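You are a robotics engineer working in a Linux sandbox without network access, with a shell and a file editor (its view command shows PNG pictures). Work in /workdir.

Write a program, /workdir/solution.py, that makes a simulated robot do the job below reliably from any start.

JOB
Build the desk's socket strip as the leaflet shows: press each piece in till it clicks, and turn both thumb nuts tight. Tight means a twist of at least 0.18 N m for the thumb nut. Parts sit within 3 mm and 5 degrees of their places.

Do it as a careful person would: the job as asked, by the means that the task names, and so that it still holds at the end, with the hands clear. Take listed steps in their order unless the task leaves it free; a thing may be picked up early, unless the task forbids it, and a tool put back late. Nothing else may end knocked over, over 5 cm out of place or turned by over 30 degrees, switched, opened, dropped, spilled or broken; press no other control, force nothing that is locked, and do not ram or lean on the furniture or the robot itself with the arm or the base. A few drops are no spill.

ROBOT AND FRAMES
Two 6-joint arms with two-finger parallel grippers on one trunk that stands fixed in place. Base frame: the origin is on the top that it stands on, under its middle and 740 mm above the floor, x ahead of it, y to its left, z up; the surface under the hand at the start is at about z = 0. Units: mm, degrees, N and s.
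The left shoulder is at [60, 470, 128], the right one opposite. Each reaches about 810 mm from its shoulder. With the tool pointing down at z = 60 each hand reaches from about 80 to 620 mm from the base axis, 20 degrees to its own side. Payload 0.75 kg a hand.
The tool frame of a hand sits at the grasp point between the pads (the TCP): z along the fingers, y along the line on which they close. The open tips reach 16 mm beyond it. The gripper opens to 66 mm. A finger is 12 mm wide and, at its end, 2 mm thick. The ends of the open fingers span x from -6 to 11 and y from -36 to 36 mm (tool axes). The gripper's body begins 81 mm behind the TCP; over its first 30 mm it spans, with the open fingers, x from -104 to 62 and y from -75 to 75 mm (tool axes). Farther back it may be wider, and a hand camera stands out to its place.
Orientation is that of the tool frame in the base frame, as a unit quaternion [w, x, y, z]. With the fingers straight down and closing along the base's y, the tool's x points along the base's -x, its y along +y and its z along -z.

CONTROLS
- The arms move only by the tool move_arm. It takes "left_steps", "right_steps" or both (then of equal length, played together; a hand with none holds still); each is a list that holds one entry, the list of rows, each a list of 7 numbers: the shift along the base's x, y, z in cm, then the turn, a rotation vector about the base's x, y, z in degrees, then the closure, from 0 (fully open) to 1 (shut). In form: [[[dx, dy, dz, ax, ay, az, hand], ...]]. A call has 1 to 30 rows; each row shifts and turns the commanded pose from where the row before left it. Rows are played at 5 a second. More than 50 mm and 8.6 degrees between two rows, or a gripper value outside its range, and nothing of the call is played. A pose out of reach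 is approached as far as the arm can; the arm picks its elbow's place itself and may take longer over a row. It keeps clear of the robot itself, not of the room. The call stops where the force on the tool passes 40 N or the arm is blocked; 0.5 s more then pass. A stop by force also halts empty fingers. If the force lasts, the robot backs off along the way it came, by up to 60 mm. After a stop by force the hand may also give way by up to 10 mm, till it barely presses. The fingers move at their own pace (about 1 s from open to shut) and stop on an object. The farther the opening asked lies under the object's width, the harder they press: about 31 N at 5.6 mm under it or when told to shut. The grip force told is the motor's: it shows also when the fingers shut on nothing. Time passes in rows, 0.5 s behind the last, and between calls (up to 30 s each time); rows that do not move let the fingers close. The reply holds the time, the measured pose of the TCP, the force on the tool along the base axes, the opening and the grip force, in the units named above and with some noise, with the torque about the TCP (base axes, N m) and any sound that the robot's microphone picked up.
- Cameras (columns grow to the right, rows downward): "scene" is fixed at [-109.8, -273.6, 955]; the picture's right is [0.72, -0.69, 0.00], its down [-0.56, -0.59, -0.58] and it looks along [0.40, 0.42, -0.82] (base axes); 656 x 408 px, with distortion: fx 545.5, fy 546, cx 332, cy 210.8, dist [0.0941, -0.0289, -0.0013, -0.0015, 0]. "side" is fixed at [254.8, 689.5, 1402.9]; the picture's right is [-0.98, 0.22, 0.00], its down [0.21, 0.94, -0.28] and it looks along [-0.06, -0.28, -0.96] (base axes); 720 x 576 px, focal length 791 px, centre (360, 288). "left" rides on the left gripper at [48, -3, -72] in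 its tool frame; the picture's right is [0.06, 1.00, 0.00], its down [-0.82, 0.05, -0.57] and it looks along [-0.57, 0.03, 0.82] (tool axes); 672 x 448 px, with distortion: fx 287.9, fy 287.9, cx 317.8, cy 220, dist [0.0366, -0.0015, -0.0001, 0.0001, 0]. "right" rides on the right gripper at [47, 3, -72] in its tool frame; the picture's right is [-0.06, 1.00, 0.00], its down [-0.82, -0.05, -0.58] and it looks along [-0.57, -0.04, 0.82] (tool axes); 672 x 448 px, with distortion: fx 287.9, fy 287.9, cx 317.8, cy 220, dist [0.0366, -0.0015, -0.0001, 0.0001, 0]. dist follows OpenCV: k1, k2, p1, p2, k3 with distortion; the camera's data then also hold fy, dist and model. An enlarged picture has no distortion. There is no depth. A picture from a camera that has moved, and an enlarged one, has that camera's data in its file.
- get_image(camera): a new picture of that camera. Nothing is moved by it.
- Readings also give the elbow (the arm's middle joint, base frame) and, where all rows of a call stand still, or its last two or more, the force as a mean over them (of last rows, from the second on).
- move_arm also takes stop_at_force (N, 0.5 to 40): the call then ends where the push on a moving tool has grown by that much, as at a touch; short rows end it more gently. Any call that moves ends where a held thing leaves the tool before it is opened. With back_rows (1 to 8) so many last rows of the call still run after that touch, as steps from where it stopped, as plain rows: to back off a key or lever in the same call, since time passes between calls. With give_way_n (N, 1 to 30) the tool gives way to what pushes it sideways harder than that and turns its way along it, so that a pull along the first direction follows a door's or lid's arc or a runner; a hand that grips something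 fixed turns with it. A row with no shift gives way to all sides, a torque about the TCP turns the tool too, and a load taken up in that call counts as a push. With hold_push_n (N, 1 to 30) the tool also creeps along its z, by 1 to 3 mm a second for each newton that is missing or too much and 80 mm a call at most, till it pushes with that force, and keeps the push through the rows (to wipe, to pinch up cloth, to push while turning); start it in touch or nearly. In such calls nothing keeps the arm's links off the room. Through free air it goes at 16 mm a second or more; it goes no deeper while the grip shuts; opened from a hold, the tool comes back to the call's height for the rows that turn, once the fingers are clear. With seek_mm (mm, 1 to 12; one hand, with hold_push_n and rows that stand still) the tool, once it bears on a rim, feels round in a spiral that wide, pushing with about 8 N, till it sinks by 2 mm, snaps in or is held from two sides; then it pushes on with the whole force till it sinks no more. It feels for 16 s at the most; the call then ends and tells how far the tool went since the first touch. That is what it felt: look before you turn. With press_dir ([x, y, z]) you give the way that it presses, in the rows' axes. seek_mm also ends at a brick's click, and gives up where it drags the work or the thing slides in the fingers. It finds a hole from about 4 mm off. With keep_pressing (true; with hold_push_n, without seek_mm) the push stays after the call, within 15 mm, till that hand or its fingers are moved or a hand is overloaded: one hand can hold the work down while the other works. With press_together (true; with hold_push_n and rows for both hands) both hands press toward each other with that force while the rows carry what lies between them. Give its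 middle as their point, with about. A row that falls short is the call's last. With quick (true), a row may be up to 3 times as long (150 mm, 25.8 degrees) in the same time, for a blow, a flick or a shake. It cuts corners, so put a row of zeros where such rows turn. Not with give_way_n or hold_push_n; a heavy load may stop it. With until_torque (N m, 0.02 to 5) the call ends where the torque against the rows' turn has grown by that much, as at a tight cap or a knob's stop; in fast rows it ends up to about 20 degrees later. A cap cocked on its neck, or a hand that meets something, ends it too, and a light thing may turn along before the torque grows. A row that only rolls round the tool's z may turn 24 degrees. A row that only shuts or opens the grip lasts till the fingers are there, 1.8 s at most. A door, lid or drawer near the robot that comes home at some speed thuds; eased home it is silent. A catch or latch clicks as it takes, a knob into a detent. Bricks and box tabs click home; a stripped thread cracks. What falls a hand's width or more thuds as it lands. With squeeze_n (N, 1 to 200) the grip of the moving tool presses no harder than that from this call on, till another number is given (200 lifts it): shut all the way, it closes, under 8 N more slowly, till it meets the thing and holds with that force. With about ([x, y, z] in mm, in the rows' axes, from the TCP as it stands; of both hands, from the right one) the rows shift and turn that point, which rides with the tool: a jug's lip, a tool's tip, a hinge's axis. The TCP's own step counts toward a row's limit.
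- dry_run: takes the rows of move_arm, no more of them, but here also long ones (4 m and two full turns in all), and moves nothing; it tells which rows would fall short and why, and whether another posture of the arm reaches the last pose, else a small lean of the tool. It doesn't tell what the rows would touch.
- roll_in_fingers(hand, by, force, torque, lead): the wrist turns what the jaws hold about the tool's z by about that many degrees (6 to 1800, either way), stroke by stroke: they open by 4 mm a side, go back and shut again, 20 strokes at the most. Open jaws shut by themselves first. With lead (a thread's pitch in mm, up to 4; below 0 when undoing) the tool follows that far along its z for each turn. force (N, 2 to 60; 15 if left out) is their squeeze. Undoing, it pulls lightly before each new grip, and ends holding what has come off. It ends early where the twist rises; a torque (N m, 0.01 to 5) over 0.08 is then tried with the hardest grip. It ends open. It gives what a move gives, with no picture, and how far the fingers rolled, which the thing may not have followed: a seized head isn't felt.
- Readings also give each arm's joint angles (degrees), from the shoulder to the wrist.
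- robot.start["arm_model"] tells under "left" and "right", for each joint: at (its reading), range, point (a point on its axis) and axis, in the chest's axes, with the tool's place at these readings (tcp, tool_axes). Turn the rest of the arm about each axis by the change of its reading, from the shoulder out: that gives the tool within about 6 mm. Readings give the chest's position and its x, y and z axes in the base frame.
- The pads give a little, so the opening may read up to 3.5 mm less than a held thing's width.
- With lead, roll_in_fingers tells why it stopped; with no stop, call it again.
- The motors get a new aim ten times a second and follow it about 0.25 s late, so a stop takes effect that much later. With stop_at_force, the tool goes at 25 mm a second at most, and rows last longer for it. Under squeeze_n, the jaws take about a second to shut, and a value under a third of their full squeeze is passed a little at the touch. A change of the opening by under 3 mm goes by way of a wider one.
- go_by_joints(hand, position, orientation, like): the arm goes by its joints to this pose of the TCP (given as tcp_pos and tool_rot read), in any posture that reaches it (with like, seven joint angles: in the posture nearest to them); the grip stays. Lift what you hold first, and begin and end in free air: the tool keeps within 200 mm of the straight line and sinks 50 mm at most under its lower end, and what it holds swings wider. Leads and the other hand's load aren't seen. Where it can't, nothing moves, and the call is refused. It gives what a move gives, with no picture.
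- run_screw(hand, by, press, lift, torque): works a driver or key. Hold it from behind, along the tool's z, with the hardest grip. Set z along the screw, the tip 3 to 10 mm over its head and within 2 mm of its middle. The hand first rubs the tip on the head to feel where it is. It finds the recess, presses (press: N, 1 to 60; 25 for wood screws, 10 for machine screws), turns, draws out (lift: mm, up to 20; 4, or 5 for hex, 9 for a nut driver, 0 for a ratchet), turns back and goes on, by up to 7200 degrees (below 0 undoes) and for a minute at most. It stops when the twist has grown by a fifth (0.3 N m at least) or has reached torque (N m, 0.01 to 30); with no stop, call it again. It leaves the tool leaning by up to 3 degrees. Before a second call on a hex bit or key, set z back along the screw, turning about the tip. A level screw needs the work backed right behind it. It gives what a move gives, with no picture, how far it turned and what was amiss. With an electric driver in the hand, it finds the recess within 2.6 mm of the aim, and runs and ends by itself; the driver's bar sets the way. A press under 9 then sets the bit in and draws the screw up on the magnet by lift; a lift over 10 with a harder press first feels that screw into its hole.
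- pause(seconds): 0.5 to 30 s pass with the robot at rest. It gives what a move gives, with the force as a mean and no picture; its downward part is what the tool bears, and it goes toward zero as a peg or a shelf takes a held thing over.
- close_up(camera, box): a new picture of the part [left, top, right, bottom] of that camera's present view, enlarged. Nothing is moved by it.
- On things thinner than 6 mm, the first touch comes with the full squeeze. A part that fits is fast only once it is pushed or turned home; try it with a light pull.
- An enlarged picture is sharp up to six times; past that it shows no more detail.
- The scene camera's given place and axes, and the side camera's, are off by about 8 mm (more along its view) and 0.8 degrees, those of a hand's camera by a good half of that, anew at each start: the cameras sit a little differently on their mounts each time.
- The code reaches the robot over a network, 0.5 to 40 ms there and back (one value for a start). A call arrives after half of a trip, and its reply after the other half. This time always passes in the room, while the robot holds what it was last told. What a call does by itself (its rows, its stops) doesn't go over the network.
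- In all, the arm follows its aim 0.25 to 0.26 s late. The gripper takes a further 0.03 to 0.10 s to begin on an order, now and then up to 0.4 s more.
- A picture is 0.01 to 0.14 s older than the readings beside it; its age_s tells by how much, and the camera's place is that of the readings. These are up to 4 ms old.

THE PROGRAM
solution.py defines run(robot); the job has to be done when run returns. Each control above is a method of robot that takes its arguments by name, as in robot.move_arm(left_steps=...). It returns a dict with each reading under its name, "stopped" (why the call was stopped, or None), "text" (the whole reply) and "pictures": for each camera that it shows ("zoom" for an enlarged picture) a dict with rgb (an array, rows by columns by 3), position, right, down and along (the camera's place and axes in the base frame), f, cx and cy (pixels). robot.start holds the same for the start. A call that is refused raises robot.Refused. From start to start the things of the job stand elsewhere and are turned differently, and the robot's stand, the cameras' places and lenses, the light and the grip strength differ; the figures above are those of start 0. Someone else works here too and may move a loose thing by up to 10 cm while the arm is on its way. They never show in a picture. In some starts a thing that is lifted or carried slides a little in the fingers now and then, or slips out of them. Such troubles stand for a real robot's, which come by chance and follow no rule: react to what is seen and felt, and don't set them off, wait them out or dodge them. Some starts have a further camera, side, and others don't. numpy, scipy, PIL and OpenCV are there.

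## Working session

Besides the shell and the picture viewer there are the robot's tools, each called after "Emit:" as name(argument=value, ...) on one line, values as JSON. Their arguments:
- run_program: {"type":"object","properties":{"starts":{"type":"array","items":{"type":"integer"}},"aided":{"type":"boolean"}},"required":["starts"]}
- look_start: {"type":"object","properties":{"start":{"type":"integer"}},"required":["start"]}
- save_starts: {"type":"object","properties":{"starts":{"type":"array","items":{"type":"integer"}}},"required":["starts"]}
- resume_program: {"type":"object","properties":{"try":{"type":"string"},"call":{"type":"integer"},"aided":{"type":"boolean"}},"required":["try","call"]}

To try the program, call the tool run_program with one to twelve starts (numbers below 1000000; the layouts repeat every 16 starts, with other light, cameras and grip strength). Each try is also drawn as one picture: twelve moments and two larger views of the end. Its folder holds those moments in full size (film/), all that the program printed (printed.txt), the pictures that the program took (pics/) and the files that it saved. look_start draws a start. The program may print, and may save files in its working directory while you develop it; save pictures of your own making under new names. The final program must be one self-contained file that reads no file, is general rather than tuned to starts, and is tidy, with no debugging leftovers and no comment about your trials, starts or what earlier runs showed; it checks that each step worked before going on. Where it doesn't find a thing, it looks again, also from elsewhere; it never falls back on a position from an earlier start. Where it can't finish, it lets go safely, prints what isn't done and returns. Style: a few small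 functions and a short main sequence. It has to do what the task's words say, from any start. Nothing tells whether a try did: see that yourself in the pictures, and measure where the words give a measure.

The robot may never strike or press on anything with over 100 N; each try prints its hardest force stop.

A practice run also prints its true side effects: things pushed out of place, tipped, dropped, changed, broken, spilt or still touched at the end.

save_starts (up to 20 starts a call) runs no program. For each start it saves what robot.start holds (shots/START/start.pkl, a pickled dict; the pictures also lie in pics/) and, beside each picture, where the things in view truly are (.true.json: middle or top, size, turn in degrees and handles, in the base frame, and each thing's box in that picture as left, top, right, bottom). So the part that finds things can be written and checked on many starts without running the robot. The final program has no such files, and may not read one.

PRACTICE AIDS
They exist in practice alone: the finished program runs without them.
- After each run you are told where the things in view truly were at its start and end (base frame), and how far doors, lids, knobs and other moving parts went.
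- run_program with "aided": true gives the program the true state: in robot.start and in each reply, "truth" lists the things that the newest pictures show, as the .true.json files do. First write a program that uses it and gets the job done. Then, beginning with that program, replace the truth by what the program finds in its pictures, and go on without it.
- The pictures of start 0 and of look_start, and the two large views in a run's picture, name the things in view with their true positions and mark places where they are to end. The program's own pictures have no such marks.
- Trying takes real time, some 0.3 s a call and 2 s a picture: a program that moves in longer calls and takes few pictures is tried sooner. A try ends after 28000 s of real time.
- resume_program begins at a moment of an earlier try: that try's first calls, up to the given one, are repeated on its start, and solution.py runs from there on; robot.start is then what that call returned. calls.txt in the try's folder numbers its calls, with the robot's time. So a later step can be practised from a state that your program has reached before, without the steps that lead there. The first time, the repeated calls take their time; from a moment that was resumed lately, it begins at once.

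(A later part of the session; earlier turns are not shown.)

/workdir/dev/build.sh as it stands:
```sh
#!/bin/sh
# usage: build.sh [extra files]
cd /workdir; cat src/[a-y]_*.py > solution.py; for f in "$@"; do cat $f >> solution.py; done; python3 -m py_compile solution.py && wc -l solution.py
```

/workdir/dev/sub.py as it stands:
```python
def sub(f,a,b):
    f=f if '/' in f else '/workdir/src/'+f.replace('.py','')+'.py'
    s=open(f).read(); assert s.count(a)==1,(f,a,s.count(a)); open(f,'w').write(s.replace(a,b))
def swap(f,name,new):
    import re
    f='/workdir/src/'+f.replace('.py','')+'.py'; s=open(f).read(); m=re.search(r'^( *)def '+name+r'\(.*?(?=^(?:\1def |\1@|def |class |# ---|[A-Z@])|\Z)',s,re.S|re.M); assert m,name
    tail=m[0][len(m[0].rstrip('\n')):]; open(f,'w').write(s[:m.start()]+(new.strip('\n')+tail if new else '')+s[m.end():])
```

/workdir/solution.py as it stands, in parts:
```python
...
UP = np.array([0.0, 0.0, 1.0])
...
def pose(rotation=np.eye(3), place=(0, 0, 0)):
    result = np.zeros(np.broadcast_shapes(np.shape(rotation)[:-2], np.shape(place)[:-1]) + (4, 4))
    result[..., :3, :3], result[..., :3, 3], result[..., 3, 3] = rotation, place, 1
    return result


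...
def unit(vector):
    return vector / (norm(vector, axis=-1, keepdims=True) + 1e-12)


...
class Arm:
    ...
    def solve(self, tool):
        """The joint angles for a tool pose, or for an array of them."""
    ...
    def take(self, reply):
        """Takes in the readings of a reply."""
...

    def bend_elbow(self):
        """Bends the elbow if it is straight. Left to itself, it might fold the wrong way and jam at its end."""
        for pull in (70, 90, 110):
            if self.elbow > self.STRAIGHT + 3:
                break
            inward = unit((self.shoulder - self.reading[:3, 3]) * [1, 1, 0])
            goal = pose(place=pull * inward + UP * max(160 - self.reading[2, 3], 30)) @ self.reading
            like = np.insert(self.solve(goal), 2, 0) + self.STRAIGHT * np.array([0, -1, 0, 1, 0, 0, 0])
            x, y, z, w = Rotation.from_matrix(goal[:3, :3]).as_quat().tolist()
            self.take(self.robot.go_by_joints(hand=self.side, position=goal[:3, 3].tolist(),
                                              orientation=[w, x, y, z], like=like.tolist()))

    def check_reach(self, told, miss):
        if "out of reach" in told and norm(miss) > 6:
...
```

View /workdir/runs/052_start238/film.png

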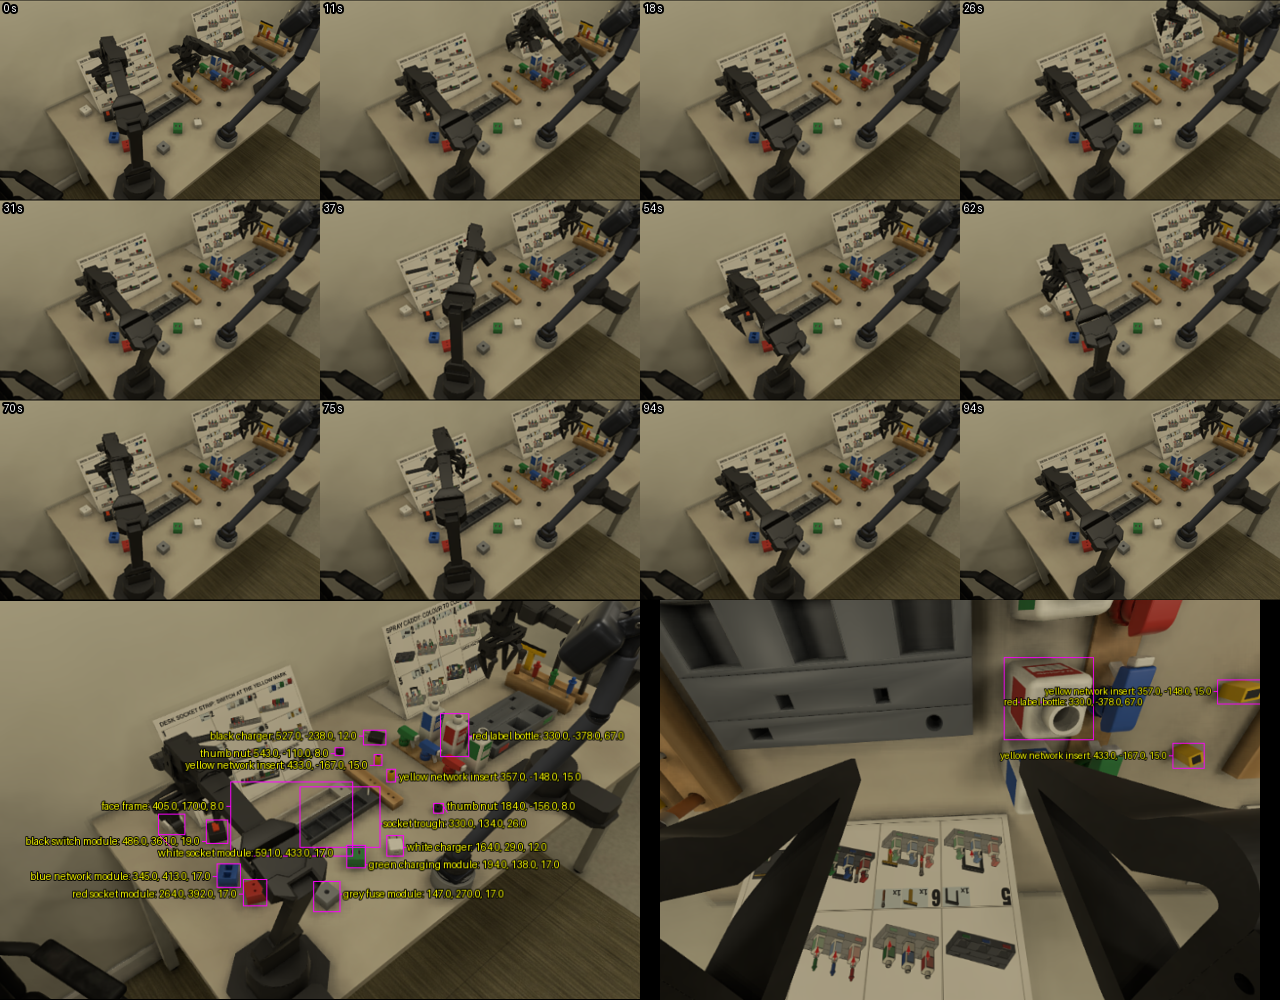

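```bash
cd /workdir && cd dev && python3 - <<'EOF'
from sub import *
swap('d_arm','bend_elbow','''
    def bend_elbow(self):
        """Bends the elbow if it is straight. Left to itself, it might fold the wrong way and jam at its end."""
        for pull in (70, 90, 110):
            if self.elbow > self.STRAIGHT + 3:
                break
            inward = unit((self.shoulder - self.reading[:3, 3]) * [1, 1, 0])
            goal = pose(place=pull * inward + UP * max(160 - self.reading[2, 3], 30)) @ self.reading
            like = np.insert(self.solve(goal), 2, 0) + self.STRAIGHT * np.array([0, -1, 0, 1, 0, 0, 0])
            x, y, z, w = Rotation.from_matrix(goal[:3, :3]).as_quat().tolist()
            self.take(self.robot.go_by_joints(hand=self.side, position=goal[:3, 3].tolist(),
                                              orientation=[w, x, y, z], like=like.tolist()))
''')
EOF
cd /workdir; dev/build.sh; awk 'length>120' solution.py; diff dev/solution_clean_v11.py solution.py; cp solution.py dev/solution_clean_v12.py; rm -rf dev/src_v12; cp -r src dev/src_v12
```

```text
1782 solution.py
611a612
>     STRAIGHT = 11.2  # what the elbow's own angle reads when the arm is stretched out
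681c682
<         self.force = np.array(reply[self.side + "_contact_force"])
---
>         self.force, self.elbow = np.array(reply[self.side + "_contact_force"]), reply[self.side + "_joint angles"][3]
736a738,749
>     def bend_elbow(self):
>         """Bends the elbow if it is straight. Left to itself, it might fold the wrong way and jam at its end."""
>         for pull in (70, 90, 110):
>             if self.elbow > self.STRAIGHT + 3:
>                 break
>             inward = unit((self.shoulder - self.reading[:3, 3]) * [1, 1, 0])
>             goal = pose(place=pull * inward + UP * max(160 - self.reading[2, 3], 30)) @ self.reading
>             like = np.insert(self.solve(goal), 2, 0) + self.STRAIGHT * np.array([0, -1, 0, 1, 0, 0, 0])
>             x, y, z, w = Rotation.from_matrix(goal[:3, :3]).as_quat().tolist()
>             self.take(self.robot.go_by_joints(hand=self.side, position=goal[:3, 3].tolist(),
>                                               orientation=[w, x, y, z], like=like.tolist()))
> 
1134a1148
>     arm.bend_elbow()
```

Emit:
run_program(starts=[238,240,241,242,243,244,247,249,250,251,252,254])

```text
start 238: the program ran to its end; ended at 1532 s after 977 calls; force stops 0; side effects: none; picture: runs/053_start238/film.png
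truly, at the start (base frame, mm): socket trough middle [330.0, 134.0, 26.0], turned 92.0 degrees; face frame middle [405.0, 170.0, 8.0], turned -90.0 degrees; black switch module middle [486.0, 361.0, 19.0], turned 69.0 degrees; grey fuse module middle [147.0, 270.0, 17.0], turned 95.0 degrees; white socket module middle [591.0, 433.0, 17.0], turned 5.0 degrees; red socket module middle [264.0, 392.0, 17.0], turned -22.0 degrees; green charging module middle [194.0, 138.0, 17.0], turned -42.0 degrees; blue network module middle [345.0, 413.0, 17.0], turned -42.0 degrees; thumb nut middle [184.0, -156.0, 8.0], turned 125.0 degrees; yellow network insert middle [357.0, -148.0, 15.0], turned -172.0 degrees; thumb nut middle [543.0, -110.0, 8.0], turned 150.0 degrees; yellow network insert middle [433.0, -167.0, 15.0], turned -60.0 degrees; white charger middle [164.0, 29.0, 12.0], turned -125.0 degrees; black charger middle [527.0, -238.0, 12.0], turned -60.0 degrees; orange fuse carrier middle [639.0, -83.0, 15.0], turned -139.0 degrees; red spray head middle [251.0, -290.0, 37.0], turned -90.0 degrees
truly, at the end (base frame, mm): socket trough middle [324.0, 127.0, 26.0], turned 90.0 degrees; face frame middle [324.0, 128.0, 32.0], turned 90.0 degrees; black switch module middle [324.0, 5.0, 27.0], turned -90.0 degrees; grey fuse module middle [324.0, 54.0, 25.0], turned 90.0 degrees; white socket module middle [324.0, 102.0, 25.0], turned 90.0 degrees; red socket module middle [324.0, 152.0, 25.0], turned -90.0 degrees; green charging module middle [323.0, 201.0, 25.0], turned -90.0 degrees; blue network module middle [323.0, 250.0, 25.0], turned -90.0 degrees; thumb nut middle [325.0, -41.0, 48.0], turned 72.0 degrees; yellow network insert middle [323.0, 261.0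, 41.0], turned 90.0 degrees; thumb nut middle [323.0, 295.0, 48.0], turned 47.0 degrees; yellow network insert middle [323.0, 239.0, 41.0], turned -90.0 degrees; white charger middle [324.0, 101.0, 53.0], turned 90.0 degrees; black charger middle [324.0, 152.0, 57.0], turned 90.0 degrees; orange fuse carrier middle [324.0, 54.0, 41.0], turned 94.0 degrees; red label bottle middle [330.0, -378.0, 67.0], turned -90.0 degrees
Trouble: the right arm was stopped: stopped in row 30 (right hand): the arm was blocked; the commanded pose is now the measured one.
Trouble: the left arm was stopped: stopped in row 8 (left hand): the held thing left the tool; the commanded pose is now the measured one.
The socket strip is built.

start 240: the program ran to its end; ended at 1346 s after 825 calls; force stops 0; side effects: none; picture: runs/053_start240/film.png
truly, at the start (base frame, mm): socket trough middle [287.0, 245.0, 26.0], turned -91.0 degrees; face frame middle [378.0, 228.0, 8.0], turned -92.0 degrees; black switch module middle [179.0, 573.0, 19.0], turned 138.0 degrees; grey fuse module middle [408.0, 482.0, 17.0], turned -84.0 degrees; white socket module middle [498.0, 579.0, 17.0], turned -47.0 degrees; red socket module middle [230.0, 498.0, 17.0], turned 77.0 degrees; green charging module middle [61.0, 325.0, 17.0], turned -61.0 degrees; blue network module middle [343.0, 587.0, 17.0], turned -17.0 degrees; thumb nut middle [533.0, -42.0, 8.0], turned -21.0 degrees; yellow network insert middle [200.0, 18.0, 15.0], turned -21.0 degrees; thumb nut middle [448.0, 22.0, 8.0], turned -4.0 degrees; yellow network insert middle [221.0, 88.0, 15.0], turned -22.0 degrees; white charger middle [440.0, -150.0, 12.0], turned 120.0 degrees; black charger middle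 [250.0, -134.0, 12.0], turned -126.0 degrees; orange fuse carrier middle [383.0, 13.0, 15.0], turned 100.0 degrees; blue label bottle middle [420.0, -328.0, 67.0], turned -90.0 degrees
truly, at the end (base frame, mm): socket trough middle [282.0, 247.0, 26.0], turned -92.0 degrees; face frame middle [282.0, 248.0, 32.0], turned -92.0 degrees; black switch module middle [287.0, 370.0, 27.0], turned 88.0 degrees; grey fuse module middle [285.0, 321.0, 25.0], turned 178.0 degrees; white socket module middle [283.0, 272.0, 26.0], turned -92.0 degrees; red socket module middle [281.0, 223.0, 25.0], turned 88.0 degrees; green charging module middle [279.0, 174.0, 25.0], turned 88.0 degrees; blue network module middle [278.0, 125.0, 25.0], turned -92.0 degrees; thumb nut middle [276.0, 79.0, 48.0], turned -77.0 degrees; yellow network insert middle [277.0, 114.0, 41.0], turned -92.0 degrees; thumb nut middle [289.0, 415.0, 48.0], turned -111.0 degrees; yellow network insert middle [278.0, 136.0, 41.0], turned 88.0 degrees; white charger middle [283.0, 273.0, 53.0], turned -92.0 degrees; black charger middle [281.0, 223.0, 57.0], turned 88.0 degrees; orange fuse carrier middle [285.0, 321.0, 41.0], turned -68.0 degrees; red label bottle middle [330.0, -328.0, 67.0], turned -90.0 degrees
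Trouble: the left arm fell short.
Trouble: the white charger does not sit in the fingers as it should.
The socket strip is built.

start 241: the program ran to its end; ended at 2372 s after 995 calls; force stops 0; side effects: none; picture: runs/053_start241/film.png
truly, at the start (base frame, mm): socket trough middle [310.0, 85.0, 26.0], turned -92.0 degrees; face frame middle [438.0, 175.0, 8.0], turned -87.0 degrees; black switch module middle [74.0, 229.0, 19.0], turned -60.0 degrees; grey fuse module middle [584.0, 387.0, 17.0], turned 56.0 degrees; white socket module middle [236.0, 387.0, 17.0], turned 133.0 degrees; red socket module middle [428.0, 453.0, 17.0], turned -35.0 degrees; green charging module middle [167.0, 136.0, 17.0], turned 143.0 degrees; blue network module middle [313.0, 379.0, 17.0], turned -81.0 degrees; thumb nut middle [506.0, -232.0, 8.0], turned 94.0 degrees; yellow network insert middle [184.0, -123.0, 15.0], turned 7.0 degrees; thumb nut middle [455.0, -76.0, 8.0], turned 158.0 degrees; yellow network insert middle [103.0, -191.0, 15.0], turned -100.0 degrees; white charger middle [442.0, -249.0, 12.0], turned -161.0 degrees; black charger middle [220.0, -5.0, 12.0], turned 174.0 degrees; orange fuse carrier middle [92.0, 84.0, 15.0], turned -119.0 degrees; leaflet middle [628.0, 108.0, 133.0], turned -91.0 degrees
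truly, at the end (base frame, mm): socket trough middle [302.0, 76.0, 26.0], turned -93.0 degrees; face frame middle [301.0, 77.0, 32.0], turned -93.0 degrees; black switch module middle [307.0, 199.0, 27.0], turned -93.0 degrees; grey fuse module middle [305.0, 150.0, 25.0], turned 178.0 degrees; white socket module middle [303.0, 101.0, 25.0], turned 88.0 degrees; red socket module middle [301.0, 52.0, 25.0], turned -92.0 degrees; green charging module middle [298.0, 3.0, 25.0], turned 88.0 degrees; blue network module middle [296.0, -46.0, 25.0], turned 87.0 degrees; thumb nut middle [294.0, -92.0, 48.0], turned -107.0 degrees; yellow network insert middle [296.0, -57.0, 41.0], turned 87.0 degrees; thumb nut middle [309.0, 244.0, 48.0], turned 93.0 degrees; yellow network insert middle [297.0, -35.0, 41.0], turned -93.0 degrees; white charger middle [303.0, 101.0, 52.0], turned 88.0 degrees; black charger middle [233.0, 1.0, 12.0], turned 176.0 degrees; orange fuse carrier middle [305.0, 150.0, 41.0], turned -163.0 degrees; red label bottle middle [330.0, -428.0, 67.0], turned -90.0 degrees
Trouble: the left arm was stopped: stopped in row 5 (left hand): the held thing left the tool; the commanded pose is now the measured one.
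Trouble: neither hand can get at the black charger.
Trouble: neither hand can get at the black charger.
Trouble: neither hand can get at the black charger.
Trouble: neither hand can get at the black charger.
Trouble: neither hand can get at the black charger.
Trouble: neither hand can get at the black charger.
Trouble: neither hand can get at the black charger.
Trouble: neither hand can get at the black charger.
Trouble: neither hand can get at the black charger.
Trouble: neither hand can get at the black charger.
Trouble: neither hand can get at the black charger.
Trouble: neither hand can get at the black charger.
Trouble: neither hand can get at the black charger.
Not fitted: black charger.

start 242: the program ran to its end; ended at 1252 s after 829 calls; force stops 0; side effects: none; picture: runs/053_start242/film.png
truly, at the start (base frame, mm): socket trough middle [306.0, 240.0, 26.0], turned -83.0 degrees; face frame middle [407.0, 264.0, 8.0], turned -91.0 degrees; black switch module middle [489.0, 390.0, 19.0], turned 95.0 degrees; grey fuse module middle [180.0, 241.0, 17.0], turned 163.0 degrees; white socket module middle [241.0, 546.0, 17.0], turned -12.0 degrees; red socket module middle [190.0, 383.0, 17.0], turned -76.0 degrees; green charging module middle [482.0, 298.0, 17.0], turned -14.0 degrees; blue network module middle [479.0, 560.0, 17.0], turned 153.0 degrees; thumb nut middle [485.0, 146.0, 8.0], turned 55.0 degrees; yellow network insert middle [156.0, 17.0, 15.0], turned 57.0 degrees; thumb nut middle [500.0, -118.0, 8.0], turned -29.0 degrees; yellow network insert middle [90.0, -12.0, 15.0], turned -105.0 degrees; white charger middle [160.0, 106.0, 12.0], turned -155.0 degrees; black charger middle [531.0, 10.0, 12.0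], turned -10.0 degrees; orange fuse carrier middle [228.0, 8.0, 15.0], turned 69.0 degrees; spray caddy middle [299.0, -500.0, 21.0], turned -90.0 degrees
truly, at the end (base frame, mm): socket trough middle [296.0, 242.0, 26.0], turned -83.0 degrees; face frame middle [295.0, 243.0, 32.0], turned -83.0 degrees; black switch module middle [280.0, 363.0, 27.0], turned 97.0 degrees; grey fuse module middle [286.0, 315.0, 25.0], turned -173.0 degrees; white socket module middle [292.0, 266.0, 25.0], turned -83.0 degrees; red socket module middle [299.0, 218.0, 25.0], turned -83.0 degrees; green charging module middle [305.0, 169.0, 26.0], turned -83.0 degrees; blue network module middle [311.0, 120.0, 25.0], turned 97.0 degrees; thumb nut middle [275.0, 408.0, 48.0], turned -159.0 degrees; yellow network insert middle [309.0, 132.0, 41.0], turned -83.0 degrees; thumb nut middle [317.0, 75.0, 48.0], turned -92.0 degrees; yellow network insert middle [312.0, 110.0, 42.0], turned 97.0 degrees; white charger middle [292.0, 266.0, 52.0], turned -83.0 degrees; black charger middle [299.0, 217.0, 57.0], turned 97.0 degrees; orange fuse carrier middle [286.0, 315.0, 41.0], turned -141.0 degrees; spray caddy middle [299.0, -500.0, 21.0], turned -90.0 degrees
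Trouble: the thumb nut is not where it was.
Trouble: the thumb nut did not go in.
The socket strip is built.

start 243: the program ran to its end; ended at 1248 s after 826 calls; force stops 0; side effects: none; picture: runs/053_start243/film.png
truly, at the start (base frame, mm): socket trough middle [222.0, 153.0, 26.0], turned -96.0 degrees; face frame middle [334.0, 169.0, 8.0], turned -87.0 degrees; black switch module middle [426.0, 373.0, 19.0], turned 171.0 degrees; grey fuse module middle [186.0, 393.0, 17.0], turned -93.0 degrees; white socket module middle [535.0, 451.0, 17.0], turned -144.0 degrees; red socket module middle [395.0, 449.0, 17.0], turned 77.0 degrees; green charging module middle [81.0, 303.0, 17.0], turned -79.0 degrees; blue network module middle [293.0, 451.0, 17.0], turned -130.0 degrees; thumb nut middle [106.0, 49.0, 8.0], turned 141.0 degrees; yellow network insert middle [93.0, -65.0, 15.0], turned 22.0 degrees; thumb nut middle [342.0, -164.0, 8.0], turned 84.0 degrees; yellow network insert middle [291.0, -220.0, 15.0], turned 144.0 degrees; white charger middle [132.0, -187.0, 12.0], turned -18.0 degrees; black charger middle [437.0, -159.0, 12.0], turned 49.0 degrees; orange fuse carrier middle [428.0, 189.0, 15.0], turned 16.0 degrees; blue label bottle middle [370.0, -378.0, 67.0], turned -90.0 degrees
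truly, at the end (base frame, mm): socket trough middle [218.0, 147.0, 26.0], turned -95.0 degrees; face frame middle [218.0, 148.0, 32.0], turned -95.0 degrees; black switch module middle [230.0, 269.0, 27.0], turned 84.0 degrees; grey fuse module middle [225.0, 221.0, 25.0], turned 174.0 degrees; white socket module middle [221.0, 172.0, 25.0], turned 84.0 degrees; red socket module middle [216.0, 123.0, 25.0], turned -95.0 degrees; green charging module middle [212.0, 74.0, 25.0], turned -95.0 degrees; blue network module middle [207.0, 26.0, 25.0], turned 84.0 degrees; thumb nut middle [234.0, 315.0, 48.0], turned 20.0 degrees; yellow network insert middle [208.0, 36.0, 41.0], turned -96.0 degrees; thumb nut middle [203.0, -20.0, 48.0], turned 16.0 degrees; yellow network insert middle [206.0, 15.0, 41.0], turned 84.0 degrees; white charger middle [221.0, 172.0, 52.0], turned -96.0 degrees; black charger middle [216.0, 122.0, 57.0], turned 85.0 degrees; orange fuse carrier middle [225.0, 221.0, 41.0], turned 72.0 degrees; red label bottle middle [280.0, -378.0, 67.0], turned -90.0 degrees
The socket strip is built.

start 244: the program ran to its end; ended at 1488 s after 939 calls; force stops 0; side effects: none; picture: runs/053_start244/film.png
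truly, at the start (base frame, mm): socket trough middle [230.0, 170.0, 26.0], turned -90.0 degrees; face frame middle [355.0, 170.0, 8.0], turned -90.0 degrees; black switch module middle [276.0, 452.0, 19.0], turned -57.0 degrees; grey fuse module middle [440.0, 427.0, 17.0], turned 73.0 degrees; white socket module middle [418.0, 507.0, 17.0], turned 155.0 degrees; red socket module middle [434.0, 179.0, 17.0], turned 45.0 degrees; green charging module middle [153.0, 345.0, 17.0], turned -112.0 degrees; blue network module middle [355.0, 428.0, 17.0], turned -121.0 degrees; thumb nut middle [294.0, 60.0, 8.0], turned 11.0 degrees; yellow network insert middle [233.0, -46.0, 15.0], turned -35.0 degrees; thumb nut middle [362.0, -146.0, 8.0], turned 41.0 degrees; yellow network insert middle [147.0, 155.0, 15.0], turned -121.0 degrees; white charger middle [437.0, 3.0, 12.0], turned -34.0 degrees; black charger middle [93.0, -50.0, 12.0], turned -12.0 degrees; orange fuse carrier middle [476.0, -164.0, 15.0], turned 43.0 degrees; blue label bottle middle [370.0, -378.0, 67.0], turned -90.0 degrees
truly, at the end (base frame, mm): socket trough middle [222.0, 174.0, 26.0], turned -87.0 degrees; face frame middle [222.0, 175.0, 32.0], turned -87.0 degrees; black switch module middle [215.0, 296.0, 27.0], turned -87.0 degrees; grey fuse module middle [217.0, 248.0, 25.0], turned -87.0 degrees; white socket module middle [220.0, 199.0, 25.0], turned 93.0 degrees; red socket module middle [223.0, 150.0, 25.0], turned 93.0 degrees; green charging module middle [226.0, 101.0, 25.0], turned -87.0 degrees; blue network module middle [229.0, 52.0, 25.0], turned 94.0 degrees; thumb nut middle [212.0, 342.0, 48.0], turned 0.0 degrees; yellow network insert middle [229.0, 41.0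, 41.0], turned 94.0 degrees; thumb nut middle [231.0, 6.0, 48.0], turned -135.0 degrees; yellow network insert middle [228.0, 63.0, 41.0], turned -88.0 degrees; white charger middle [220.0, 198.0, 52.0], turned -87.0 degrees; black charger middle [223.0, 149.0, 57.0], turned 93.0 degrees; orange fuse carrier middle [217.0, 248.0, 41.0], turned 110.0 degrees; red label bottle middle [280.0, -378.0, 67.0], turned -90.0 degrees
Trouble: the black switch module is not where it was.
Trouble: the left arm was stopped: stopped in row 8 (left hand): the held thing left the tool; the commanded pose is now the measured one.
Trouble: the rows must be a list of 1 to 30 entries.
Trouble: the fingers did not get down around the yellow network insert.
Trouble: the fingers did not get down around the yellow network insert.
The socket strip is built.

start 247: the program ran to its end; ended at 1186 s after 796 calls; force stops 0; side effects: none; picture: runs/053_start247/film.png
truly, at the start (base frame, mm): socket trough middle [316.0, 233.0, 26.0], turned -88.0 degrees; face frame middle [454.0, 232.0, 8.0], turned -83.0 degrees; black switch module middle [510.0, 557.0, 19.0], turned -27.0 degrees; grey fuse module middle [212.0, 528.0, 17.0], turned -134.0 degrees; white socket module middle [421.0, 483.0, 17.0], turned -146.0 degrees; red socket module middle [524.0, 472.0, 17.0], turned -155.0 degrees; green charging module middle [212.0, 217.0, 17.0], turned 169.0 degrees; blue network module middle [339.0, 554.0, 17.0], turned -95.0 degrees; thumb nut middle [92.0, 119.0, 8.0], turned 102.0 degrees; yellow network insert middle [331.0, -141.0, 15.0], turned -52.0 degrees; thumb nut middle [202.0, 147.0, 8.0], turned 167.0 degrees; yellow network insert middle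 [459.0, 19.0, 15.0], turned -91.0 degrees; white charger middle [112.0, -85.0, 12.0], turned -140.0 degrees; black charger middle [505.0, -124.0, 12.0], turned -162.0 degrees; orange fuse carrier middle [206.0, -34.0, 15.0], turned 114.0 degrees; red spray head middle [251.0, -240.0, 37.0], turned -90.0 degrees
truly, at the end (base frame, mm): socket trough middle [318.0, 236.0, 26.0], turned -90.0 degrees; face frame middle [318.0, 236.0, 32.0], turned -90.0 degrees; black switch module middle [318.0, 358.0, 27.0], turned -90.0 degrees; grey fuse module middle [317.0, 309.0, 25.0], turned 90.0 degrees; white socket module middle [317.0, 260.0, 26.0], turned 90.0 degrees; red socket module middle [318.0, 211.0, 25.0], turned 90.0 degrees; green charging module middle [318.0, 162.0, 25.0], turned 90.0 degrees; blue network module middle [318.0, 113.0, 25.0], turned 90.0 degrees; thumb nut middle [317.0, 404.0, 48.0], turned -118.0 degrees; yellow network insert middle [318.0, 102.0, 41.0], turned 90.0 degrees; thumb nut middle [318.0, 68.0, 48.0], turned 97.0 degrees; yellow network insert middle [318.0, 124.0, 41.0], turned 90.0 degrees; white charger middle [317.0, 261.0, 53.0], turned -90.0 degrees; black charger middle [318.0, 211.0, 57.0], turned -90.0 degrees; orange fuse carrier middle [317.0, 309.0, 41.0], turned -96.0 degrees; red label bottle middle [330.0, -328.0, 67.0], turned -90.0 degrees
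Trouble: the fingers did not get down around the yellow network insert.
The socket strip is built.

start 249: the simulator could not run this start; take another

start 250: the program ran to its end; ended at 1256 s after 827 calls; force stops 0; side effects: none; picture: runs/053_start250/film.png
truly, at the start (base frame, mm): socket trough middle [177.0, 72.0, 26.0], turned 118.0 degrees; face frame middle [410.0, 127.0, 8.0], turned -111.0 degrees; black switch module middle [252.0, 311.0, 19.0], turned -43.0 degrees; grey fuse module middle [527.0, 373.0, 17.0], turned 105.0 degrees; white socket module middle [623.0, 430.0, 17.0], turned -124.0 degrees; red socket module middle [450.0, 361.0, 17.0], turned -86.0 degrees; green charging module middle [382.0, 391.0, 17.0], turned -13.0 degrees; blue network module middle [137.0, 330.0, 17.0], turned -123.0 degrees; thumb nut middle [140.0, -153.0, 8.0], turned 153.0 degrees; yellow network insert middle [507.0, -128.0, 15.0], turned -73.0 degrees; thumb nut middle [405.0, -217.0, 8.0], turned -166.0 degrees; yellow network insert middle [349.0, -180.0, 15.0], turned 167.0 degrees; white charger middle [323.0, -270.0, 12.0], turned 32.0 degrees; black charger middle [564.0, -248.0, 12.0], turned 111.0 degrees; orange fuse carrier middle [493.0, -85.0, 15.0], turned -96.0 degrees; red spray head middle [251.0, -340.0, 37.0], turned -90.0 degrees
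truly, at the end (base frame, mm): socket trough middle [170.0, 68.0, 26.0], turned 115.0 degrees; face frame middle [170.0, 67.0, 32.0], turned 115.0 degrees; black switch module middle [222.0, -43.0, 27.0], turned 115.0 degrees; grey fuse module middle [201.0, 1.0, 25.0], turned 115.0 degrees; white socket module middle [180.0, 45.0, 25.0], turned 115.0 degrees; red socket module middle [160.0, 90.0, 25.0], turned -65.0 degrees; green charging module middle [139.0, 134.0, 25.0], turned -65.0 degrees; blue network module middle [118.0, 178.0, 25.0], turned -65.0 degrees; thumb nut middle [242.0, -84.0, 48.0], turned 179.0 degrees; yellow network insert middle [113.0, 188.0, 41.0], turned -65.0 degrees; thumb nut middle [98.0, 220.0, 48.0], turned 61.0 degrees; yellow network insert middle [122.0, 169.0, 41.0], turned 115.0 degrees; white charger middle [181.0, 45.0, 52.0], turned -65.0 degrees; black charger middle [160.0, 90.0, 57.0], turned -65.0 degrees; orange fuse carrier middle [201.0, 1.0, 41.0], turned -14.0 degrees; red label bottle middle [330.0, -428.0, 67.0], turned -90.0 degrees
The socket strip is built.

start 251: the program ran to its end; ended at 1178 s after 759 calls; force stops 0; side effects: none; picture: runs/053_start251/film.png
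truly, at the start (base frame, mm): socket trough middle [276.0, 184.0, 26.0], turned -89.0 degrees; face frame middle [405.0, 220.0, 8.0], turned -90.0 degrees; black switch module middle [469.0, 581.0, 19.0], turned 160.0 degrees; grey fuse module middle [460.0, 476.0, 17.0], turned -107.0 degrees; white socket module middle [318.0, 471.0, 17.0], turned -18.0 degrees; red socket module middle [205.0, 439.0, 17.0], turned -13.0 degrees; green charging module middle [487.0, 363.0, 17.0], turned -177.0 degrees; blue network module middle [232.0, 557.0, 17.0], turned -71.0 degrees; thumb nut middle [353.0, -130.0, 8.0], turned 140.0 degrees; yellow network insert middle [480.0, -80.0, 15.0], turned -174.0 degrees; thumb nut middle [341.0, 188.0, 8.0], turned -64.0 degrees; yellow network insert middle [164.0, 34.0, 15.0], turned -47.0 degrees; white charger middle [480.0, 181.0, 12.0], turned 163.0 degrees; black charger middle [159.0, 211.0, 12.0], turned 141.0 degrees; orange fuse carrier middle [295.0, -115.0, 15.0], turned 45.0 degrees; blue label bottle middle [420.0, -328.0, 67.0], turned -90.0 degrees
truly, at the end (base frame, mm): socket trough middle [271.0, 183.0, 26.0], turned -90.0 degrees; face frame middle [271.0, 183.0, 32.0], turned -89.0 degrees; black switch module middle [270.0, 305.0, 28.0], turned -90.0 degrees; grey fuse module middle [271.0, 256.0, 25.0], turned -179.0 degrees; white socket module middle [271.0, 207.0, 25.0], turned -89.0 degrees; red socket module middle [271.0, 158.0, 25.0], turned -90.0 degrees; green charging module middle [272.0, 109.0, 26.0], turned 90.0 degrees; blue network module middle [272.0, 60.0, 25.0], turned 91.0 degrees; thumb nut middle [272.0, 15.0, 48.0], turned 44.0 degrees; yellow network insert middle [272.0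, 49.0, 41.0], turned -90.0 degrees; thumb nut middle [270.0, 351.0, 48.0], turned -156.0 degrees; yellow network insert middle [272.0, 71.0, 41.0], turned -89.0 degrees; white charger middle [271.0, 207.0, 52.0], turned -89.0 degrees; black charger middle [271.0, 158.0, 57.0], turned 90.0 degrees; orange fuse carrier middle [271.0, 256.0, 41.0], turned -35.0 degrees; red label bottle middle [330.0, -328.0, 67.0], turned -90.0 degrees
Trouble: the white charger is not where it was.
The socket strip is built.

start 252: the program ran to its end; ended at 1149 s after 748 calls; force stops 0; side effects: none; picture: runs/053_start252/film.png
truly, at the start (base frame, mm): socket trough middle [292.0, 266.0, 26.0], turned -85.0 degrees; face frame middle [172.0, 132.0, 8.0], turned 90.0 degrees; black switch module middle [404.0, 473.0, 19.0], turned -80.0 degrees; grey fuse module middle [485.0, 166.0, 17.0], turned -18.0 degrees; white socket module middle [389.0, 147.0, 17.0], turned 73.0 degrees; red socket module middle [82.0, 291.0, 17.0], turned -8.0 degrees; green charging module middle [416.0, 364.0, 17.0], turned -131.0 degrees; blue network module middle [430.0, 274.0, 17.0], turned -37.0 degrees; thumb nut middle [318.0, -36.0, 8.0], turned -133.0 degrees; yellow network insert middle [310.0, -99.0, 15.0], turned 27.0 degrees; thumb nut middle [285.0, -262.0, 8.0], turned 43.0 degrees; yellow network insert middle [186.0, -299.0, 15.0], turned -28.0 degrees; white charger middle [476.0, 14.0, 12.0], turned 151.0 degrees; black charger middle [440.0, -61.0, 12.0], turned 102.0 degrees; orange fuse carrier middle [271.0, 34.0, 15.0], turned -162.0 degrees; blue label bottle middle [420.0, -428.0, 67.0], turned -90.0 degrees
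truly, at the end (base frame, mm): socket trough middle [290.0, 266.0, 26.0], turned -85.0 degrees; face frame middle [290.0, 266.0, 32.0], turned 95.0 degrees; black switch module middle [279.0, 388.0, 28.0], turned -85.0 degrees; grey fuse module middle [283.0, 339.0, 25.0], turned -175.0 degrees; white socket module middle [287.0, 290.0, 25.0], turned 95.0 degrees; red socket module middle [292.0, 241.0, 25.0], turned -85.0 degrees; green charging module middle [296.0, 193.0, 25.0], turned 95.0 degrees; blue network module middle [301.0, 144.0, 25.0], turned -85.0 degrees; thumb nut middle [305.0, 98.0, 48.0], turned -85.0 degrees; yellow network insert middle [300.0, 155.0, 41.0], turned 95.0 degrees; thumb nut middle [275.0, 433.0, 48.0], turned -11.0 degrees; yellow network insert middle [302.0, 133.0, 41.0], turned -85.0 degrees; white charger middle [247.0, -69.0, 12.0], turned -119.0 degrees; black charger middle [440.0, -61.0, 12.0], turned 102.0 degrees; orange fuse carrier middle [283.0, 339.0, 41.0], turned -89.0 degrees; red label bottle middle [330.0, -428.0, 67.0], turned -90.0 degrees
Trouble: the white charger is not where it was.
Trouble: there is no clear way for the left hand.
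Trouble: there is no clear way for the left hand.
Trouble: there is no clear way for the left hand.
Trouble: there is no clear way for the left hand.
Trouble: there is no clear way for the left hand.
Trouble: there is no clear way for the left hand.
Trouble: there is no clear way for the left hand.
Trouble: there is no clear way for the left hand.
Trouble: there is no clear way for the left hand.
Trouble: there is no clear way for the left hand.
Trouble: there is no clear way for the left hand.
Trouble: there is no clear way for the left hand.
Trouble: there is no clear way for the left hand.
Trouble: there is no clear way for the left hand.
Trouble: there is no clear way for the left hand.
Trouble: there is no clear way for the left hand.
Trouble: there is no clear way for the left hand.
Trouble: there is no clear way for the left hand.
Not fitted: white charger, black charger.

start 254: the program ran to its end; ended at 1446 s after 915 calls; force stops 0; side effects: none; picture: runs/053_start254/film.png
truly, at the start (base frame, mm): socket trough middle [330.0, 134.0, 26.0], turned 92.0 degrees; face frame middle [405.0, 170.0, 8.0], turned -90.0 degrees; black switch module middle [486.0, 361.0, 19.0], turned 69.0 degrees; grey fuse module middle [147.0, 270.0, 17.0], turned 95.0 degrees; white socket module middle [591.0, 433.0, 17.0], turned 5.0 degrees; red socket module middle [264.0, 392.0, 17.0], turned -22.0 degrees; green charging module middle [194.0, 138.0, 17.0], turned -42.0 degrees; blue network module middle [345.0, 413.0, 17.0], turned -42.0 degrees; thumb nut middle [184.0, -156.0, 8.0], turned 125.0 degrees; yellow network insert middle [357.0, -148.0, 15.0], turned -172.0 degrees; thumb nut middle [543.0, -110.0, 8.0], turned 150.0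 degrees; yellow network insert middle [433.0, -167.0, 15.0], turned -60.0 degrees; white charger middle [164.0, 29.0, 12.0], turned -125.0 degrees; black charger middle [527.0, -238.0, 12.0], turned -60.0 degrees; orange fuse carrier middle [639.0, -83.0, 15.0], turned -139.0 degrees; red spray head middle [251.0, -290.0, 37.0], turned -90.0 degrees
truly, at the end (base frame, mm): socket trough middle [328.0, 131.0, 26.0], turned 90.0 degrees; face frame middle [328.0, 130.0, 32.0], turned 90.0 degrees; black switch module middle [328.0, 8.0, 28.0], turned -90.0 degrees; grey fuse module middle [328.0, 57.0, 25.0], turned 90.0 degrees; white socket module middle [328.0, 106.0, 25.0], turned 90.0 degrees; red socket module middle [328.0, 155.0, 25.0], turned -90.0 degrees; green charging module middle [328.0, 204.0, 25.0], turned -91.0 degrees; blue network module middle [328.0, 253.0, 25.0], turned -90.0 degrees; thumb nut middle [328.0, 299.0, 48.0], turned 25.0 degrees; yellow network insert middle [328.0, 264.0, 41.0], turned 90.0 degrees; thumb nut middle [328.0, -37.0, 48.0], turned 131.0 degrees; yellow network insert middle [328.0, 242.0, 41.0], turned 90.0 degrees; white charger middle [328.0, 106.0, 52.0], turned 90.0 degrees; black charger middle [328.0, 155.0, 57.0], turned 90.0 degrees; orange fuse carrier middle [328.0, 57.0, 41.0], turned 133.0 degrees; red label bottle middle [330.0, -378.0, 67.0], turned -90.0 degrees
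The socket strip is built.
```

```bash
cd /workdir && cat src/h_grasp.py && cat dev/t84.py | head -50 && tail -5 runs/053_start252/calls.txt && ls runs/053_start252/pics | tail -12 && ls runs/053_start241/pics | tail -4
```

```text
# ---------------------------------------------------------------- choosing grasps

RELAY = 14  # the cost of putting a part down and gripping it anew


def lifted(tools, height=45):
    """Tool poses drawn upward, or backward as far as one finger lies under the other."""
    across = tools[..., :3, 1]
    return pose(place=height * unit(UP - across * across[..., 2:] - tools[..., :3, 2] * abs(across[..., 2:]))) @ tools


def reach_cost(arm, tools):
    cost = np.full(tools.shape[:-2], np.inf)
    near = (tilt(tools) > 110 - 16 * abs(tools[..., 2, 1])) & (norm(tools[..., :3, 3] - arm.shoulder, axis=-1) < 820)
    cost[near] = arm.ease(tools[near]) + arm.ease(lifted(tools[near])) / 3
    return cost


def grip_cost(scene, arm, part, tools, gaps):
    """How awkward and how cramped it is to be at a part with these tool poses and openings."""
    cost, gaps = reach_cost(arm, tools), np.minimum(gaps, 66) + np.zeros(tools.shape[:-2])
    for gap in np.unique(gaps[np.isfinite(cost)]):
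        chosen = np.isfinite(cost) & (gaps == gap)
        free = room(scene, arm, tools[chosen], gap, [part])
        cost[chosen] += np.select([free > 0.5, free > -2], [6 * np.exp(-abs(free) / 3), 35], np.inf)
    return cost


def blindness(arm, part, grasps):
    """The cost of grasps from which the camera sees a tall part end on, or its seat edge on."""
    slant = np.degrees(np.arccos(-grasps[:, 2, :3] @ unit(PAD - arm.lens.camera[:3, 3])))
    return (part.shape.radius / 13) ** 2 * np.exp(-(slant / 15) ** 2) + 8 * (slant > 82)


def seat_options(scene, arm, part, grasps, widths, slack=0):
    """For each grasp, the cost of its best free seat, and that seat in the trough's frame.

    With `slack`, the tool may lean by so many more degrees, and stop so many mm short of home.
    """
    seats = np.concatenate([seat @ part.twins for seat in part.seats])
    tools = (shift(z=slack) @ scene.trough.pose @ seats)[:, None] @ grasps
    upright = 180 - tilt(grasps) <= part.lean + 4 + slack
    cost = np.full(tools.shape[:2], np.inf)
    cost[:, upright] = grip_cost(scene, arm, part, tools[:, upright], widths[upright] + 6)
    cost += ((180 - tilt(tools)) / 35) ** 2 + blindness(arm, part, grasps) * part.clicks
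    for blind in scene.trough.unseen_from:
        cost += 5 * (norm((tools - blind) * [1, 1, 1, 0.01], axis=(2, 3)) < 1.1)
    return cost.min(0), seats[cost.argmin(0)]


def leaning(tools):
    """A quick guess at the cost of holding the tool like this close to the table."""
    able = tilt(tools) > np.where(tools[..., 2, 3] > 70, 94, 118)
    return np.where(able, ((180 - tilt(tools)) / 20) ** 2 + 30 * abs(tools[..., 2, 1]), np.inf)


def relay_guess(part, onward):
    """For each grasp, about what it costs to put the part down and go on from there."""
    tools = np.array([part.lying(rest) for rest in part.rests])[:, None, None] @ part.releases[:, :, None] @ part.grasps
    return RELAY + (leaning(tools).min(1) + onward.min(1, keepdims=True)).min(0)


def stopovers(scene, part):
    """For each way that a part can lie, free places to put it down and what it would cost to go on from them."""
    grid = level(np.mgrid[120:480:30, -190:570:30].reshape(2, -1).T + [0, scene.block.pose[1, 3]], 8)
    free, spots = scene.spare_room(part, grid), []
    for index in np.argsort(-free):
        if not spots or free[index] > min(part.shape.radius, 40) + 12 and norm(grid[index] - spots, axis=1).min() > 55:
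            spots.append(grid[index])
    poses = np.array([[shift(x, y) @ turn("z", angle) @ part.lying(rest)
                       for x, y, _ in spots for angle in range(0, 360, 30)] for rest in part.rests])
    onward = (200 if part.long else 100) + norm(poses[..., :3, 3] - scene.trough.pose[:3, 3], axis=2) / 20
    seating = [seat_options(scene, arm, part, part.grasps, part.widths)[0] for arm in scene.arms]
    for lying, costs in zip(poses, onward):
        for arm, seat_cost in zip(scene.arms, seating):
            cost = np.minimum(seat_cost, relay_guess(part, onward) + 5) + 3 * part.ranks
            for index in np.argsort(cost + leaning(lying[0] @ part.grasps))[:32]:
                tools = lying @ part.grasps[index]
                better = reach_cost(arm, tools) + cost[index] < costs - 1
                taken = grip_cost(scene, arm, part, tools[better], part.widths[index] + 14) + cost[index]
                costs[better] = np.minimum(costs[better], taken)
    spine = between([-STUD, 0, 0], [STUD, 0, 0], 20) if part.long else np.zeros((1, 3))
    free = scene.spare_room(part, apply(poses[0], spine).reshape(-1, 3)).reshape(-1, len(spine)).min(1)
    cramped = 12 * np.exp((30 - free) / 25) + 200 * (free < 40) * part.long
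    return poses, onward + cramped + 4 * (abs(poses - poses[0])[..., 2, 2] > 0.5)


def stopover_option(scene, arm, part, grasp, width, poses, onward):
    """The cost of the best stopover for a grasp, and the part's pose there."""
    poses, rests = poses[:, None] @ part.releases[:, :, None], np.arange(len(poses))
    poses = poses[rests, leaning(poses[:, :, 0] @ grasp).argmin(1)]
    best = rests[:, None], np.argsort(reach_cost(arm, poses @ grasp) + onward)[:, :16]
    cost = grip_cost(scene, arm, part, poses[best] @ grasp, width + 14) + onward[best] + RELAY
    return cost.min(), poses[best].reshape(-1, 4, 4)[cost.argmin()]


def choose_grasp(scene, part):
    """The arm, and the number of its grasp, that bring the part to its seat with the least trouble."""
    taking = np.max([[grip_cost(scene, arm, part, part.pose @ part.grasps, part.widths + opening) + 3 * part.ranks
                      + 2 * (arm is not scene.active) for arm in scene.arms] for opening in (14, 2)], axis=0)
    totals = taking.copy()
    for arm, total, able in zip(scene.arms, totals, np.isfinite(taking)):
        total[able] += seat_options(scene, arm, part, part.grasps[able], part.widths[able])[0]
    if totals.min() > RELAY + 14:
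        poses, onward = stopovers(scene, part)
        for arm, total, cost, hope in zip(scene.arms, totals, taking, taking + relay_guess(part, onward)):
            for index in np.argsort(hope)[:min(np.isfinite(hope).sum(), 24)]:
                relay = stopover_option(scene, arm, part, part.grasps[index], part.widths[index], poses, onward)[0]
                total[index] = min(total[index], cost[index] + relay)
    if np.isinf(totals.min()):
        part.refute(tumbled=True)
        raise Trouble(f"neither hand can get at the {part.name}")
    side, index = np.unravel_index(totals.argmin(), totals.shape)
    return scene.arms[side], index
from t83 import *
def setup(folder):
    st=folder.split('start')[1]; rb=Shown(); rb.start=pickle.load(open(f'/workdir/shots/{st}/start.pkl','rb')); Z=zooms(folder)
    it=iter(Z[:2]); rb.close_up=lambda camera,box: dict(pictures=dict(zoom=pic(next(it))[0])); sc=Scene(rb)
    def shot(k,side,gap=66):
        arm=sc.arms[side]; d,c=pic(Z[k]); arm.reading=c@inv(inv(arm.mount)@arm.lens.camera); arm.joints=arm.solve(arm.reading); arm.gap=gap
        rb.close_up=lambda camera,box: dict(pictures=dict(zoom=d)); v=sc.snap(arm); v.rgb=d['rgb']; return v
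    return sc,shot,Z
if __name__=='__main__':
    sc,shot,Z=setup('044_start174')
    V=[shot(k,int(k<6)) for k in range(2,13)]; take_stock(sc,V); tr=truth(174)
    for t in sc.things: print(t.name,None if t.pose is None else t.pose[:3,3],t.missing,versus(t,tr))
    mark=np.array([[x, -29.3, z] for x in range(-178, -154, 4) for z in (-2, 1, 4)]); ims=[]
    for k in range(13,19):
        v=shot(k,0); r=sc.track(v,sc.trough); sc.face(v,sc.trough); im=draw(v,v.rgb,[(t.shape,t.pose) for t in sc.things[1:2]])
        for way in (np.eye(4),turn('z',180)):
            p=apply(sc.trough.pose@way,mark); print(k,r,likeness(v.read(v.project(p))[0],'yellow').mean(),v.sees(p).mean(),sc.trough.pose[:3,3])
            for u in v.project(p): cv2.circle(im,tuple(u.astype(int)),1,(0,255,0),-1)
        ims.append(im)
    mont(ims,'/workdir/v/a.png',3,520)
744 1136.1 s move_arm
745 1138.0 s move_arm
746 1139.5 s move_arm
747 1146.1 s move_arm
748 1149.4 s move_arm
780_zoom.json
780_zoom.png
782_zoom.json
782_zoom.png
784_zoom.json
784_zoom.png
786_zoom.json
786_zoom.png
788_zoom.json
788_zoom.png
790_zoom.json
790_zoom.png
996_zoom.json
996_zoom.png
998_zoom.json
998_zoom.png
```

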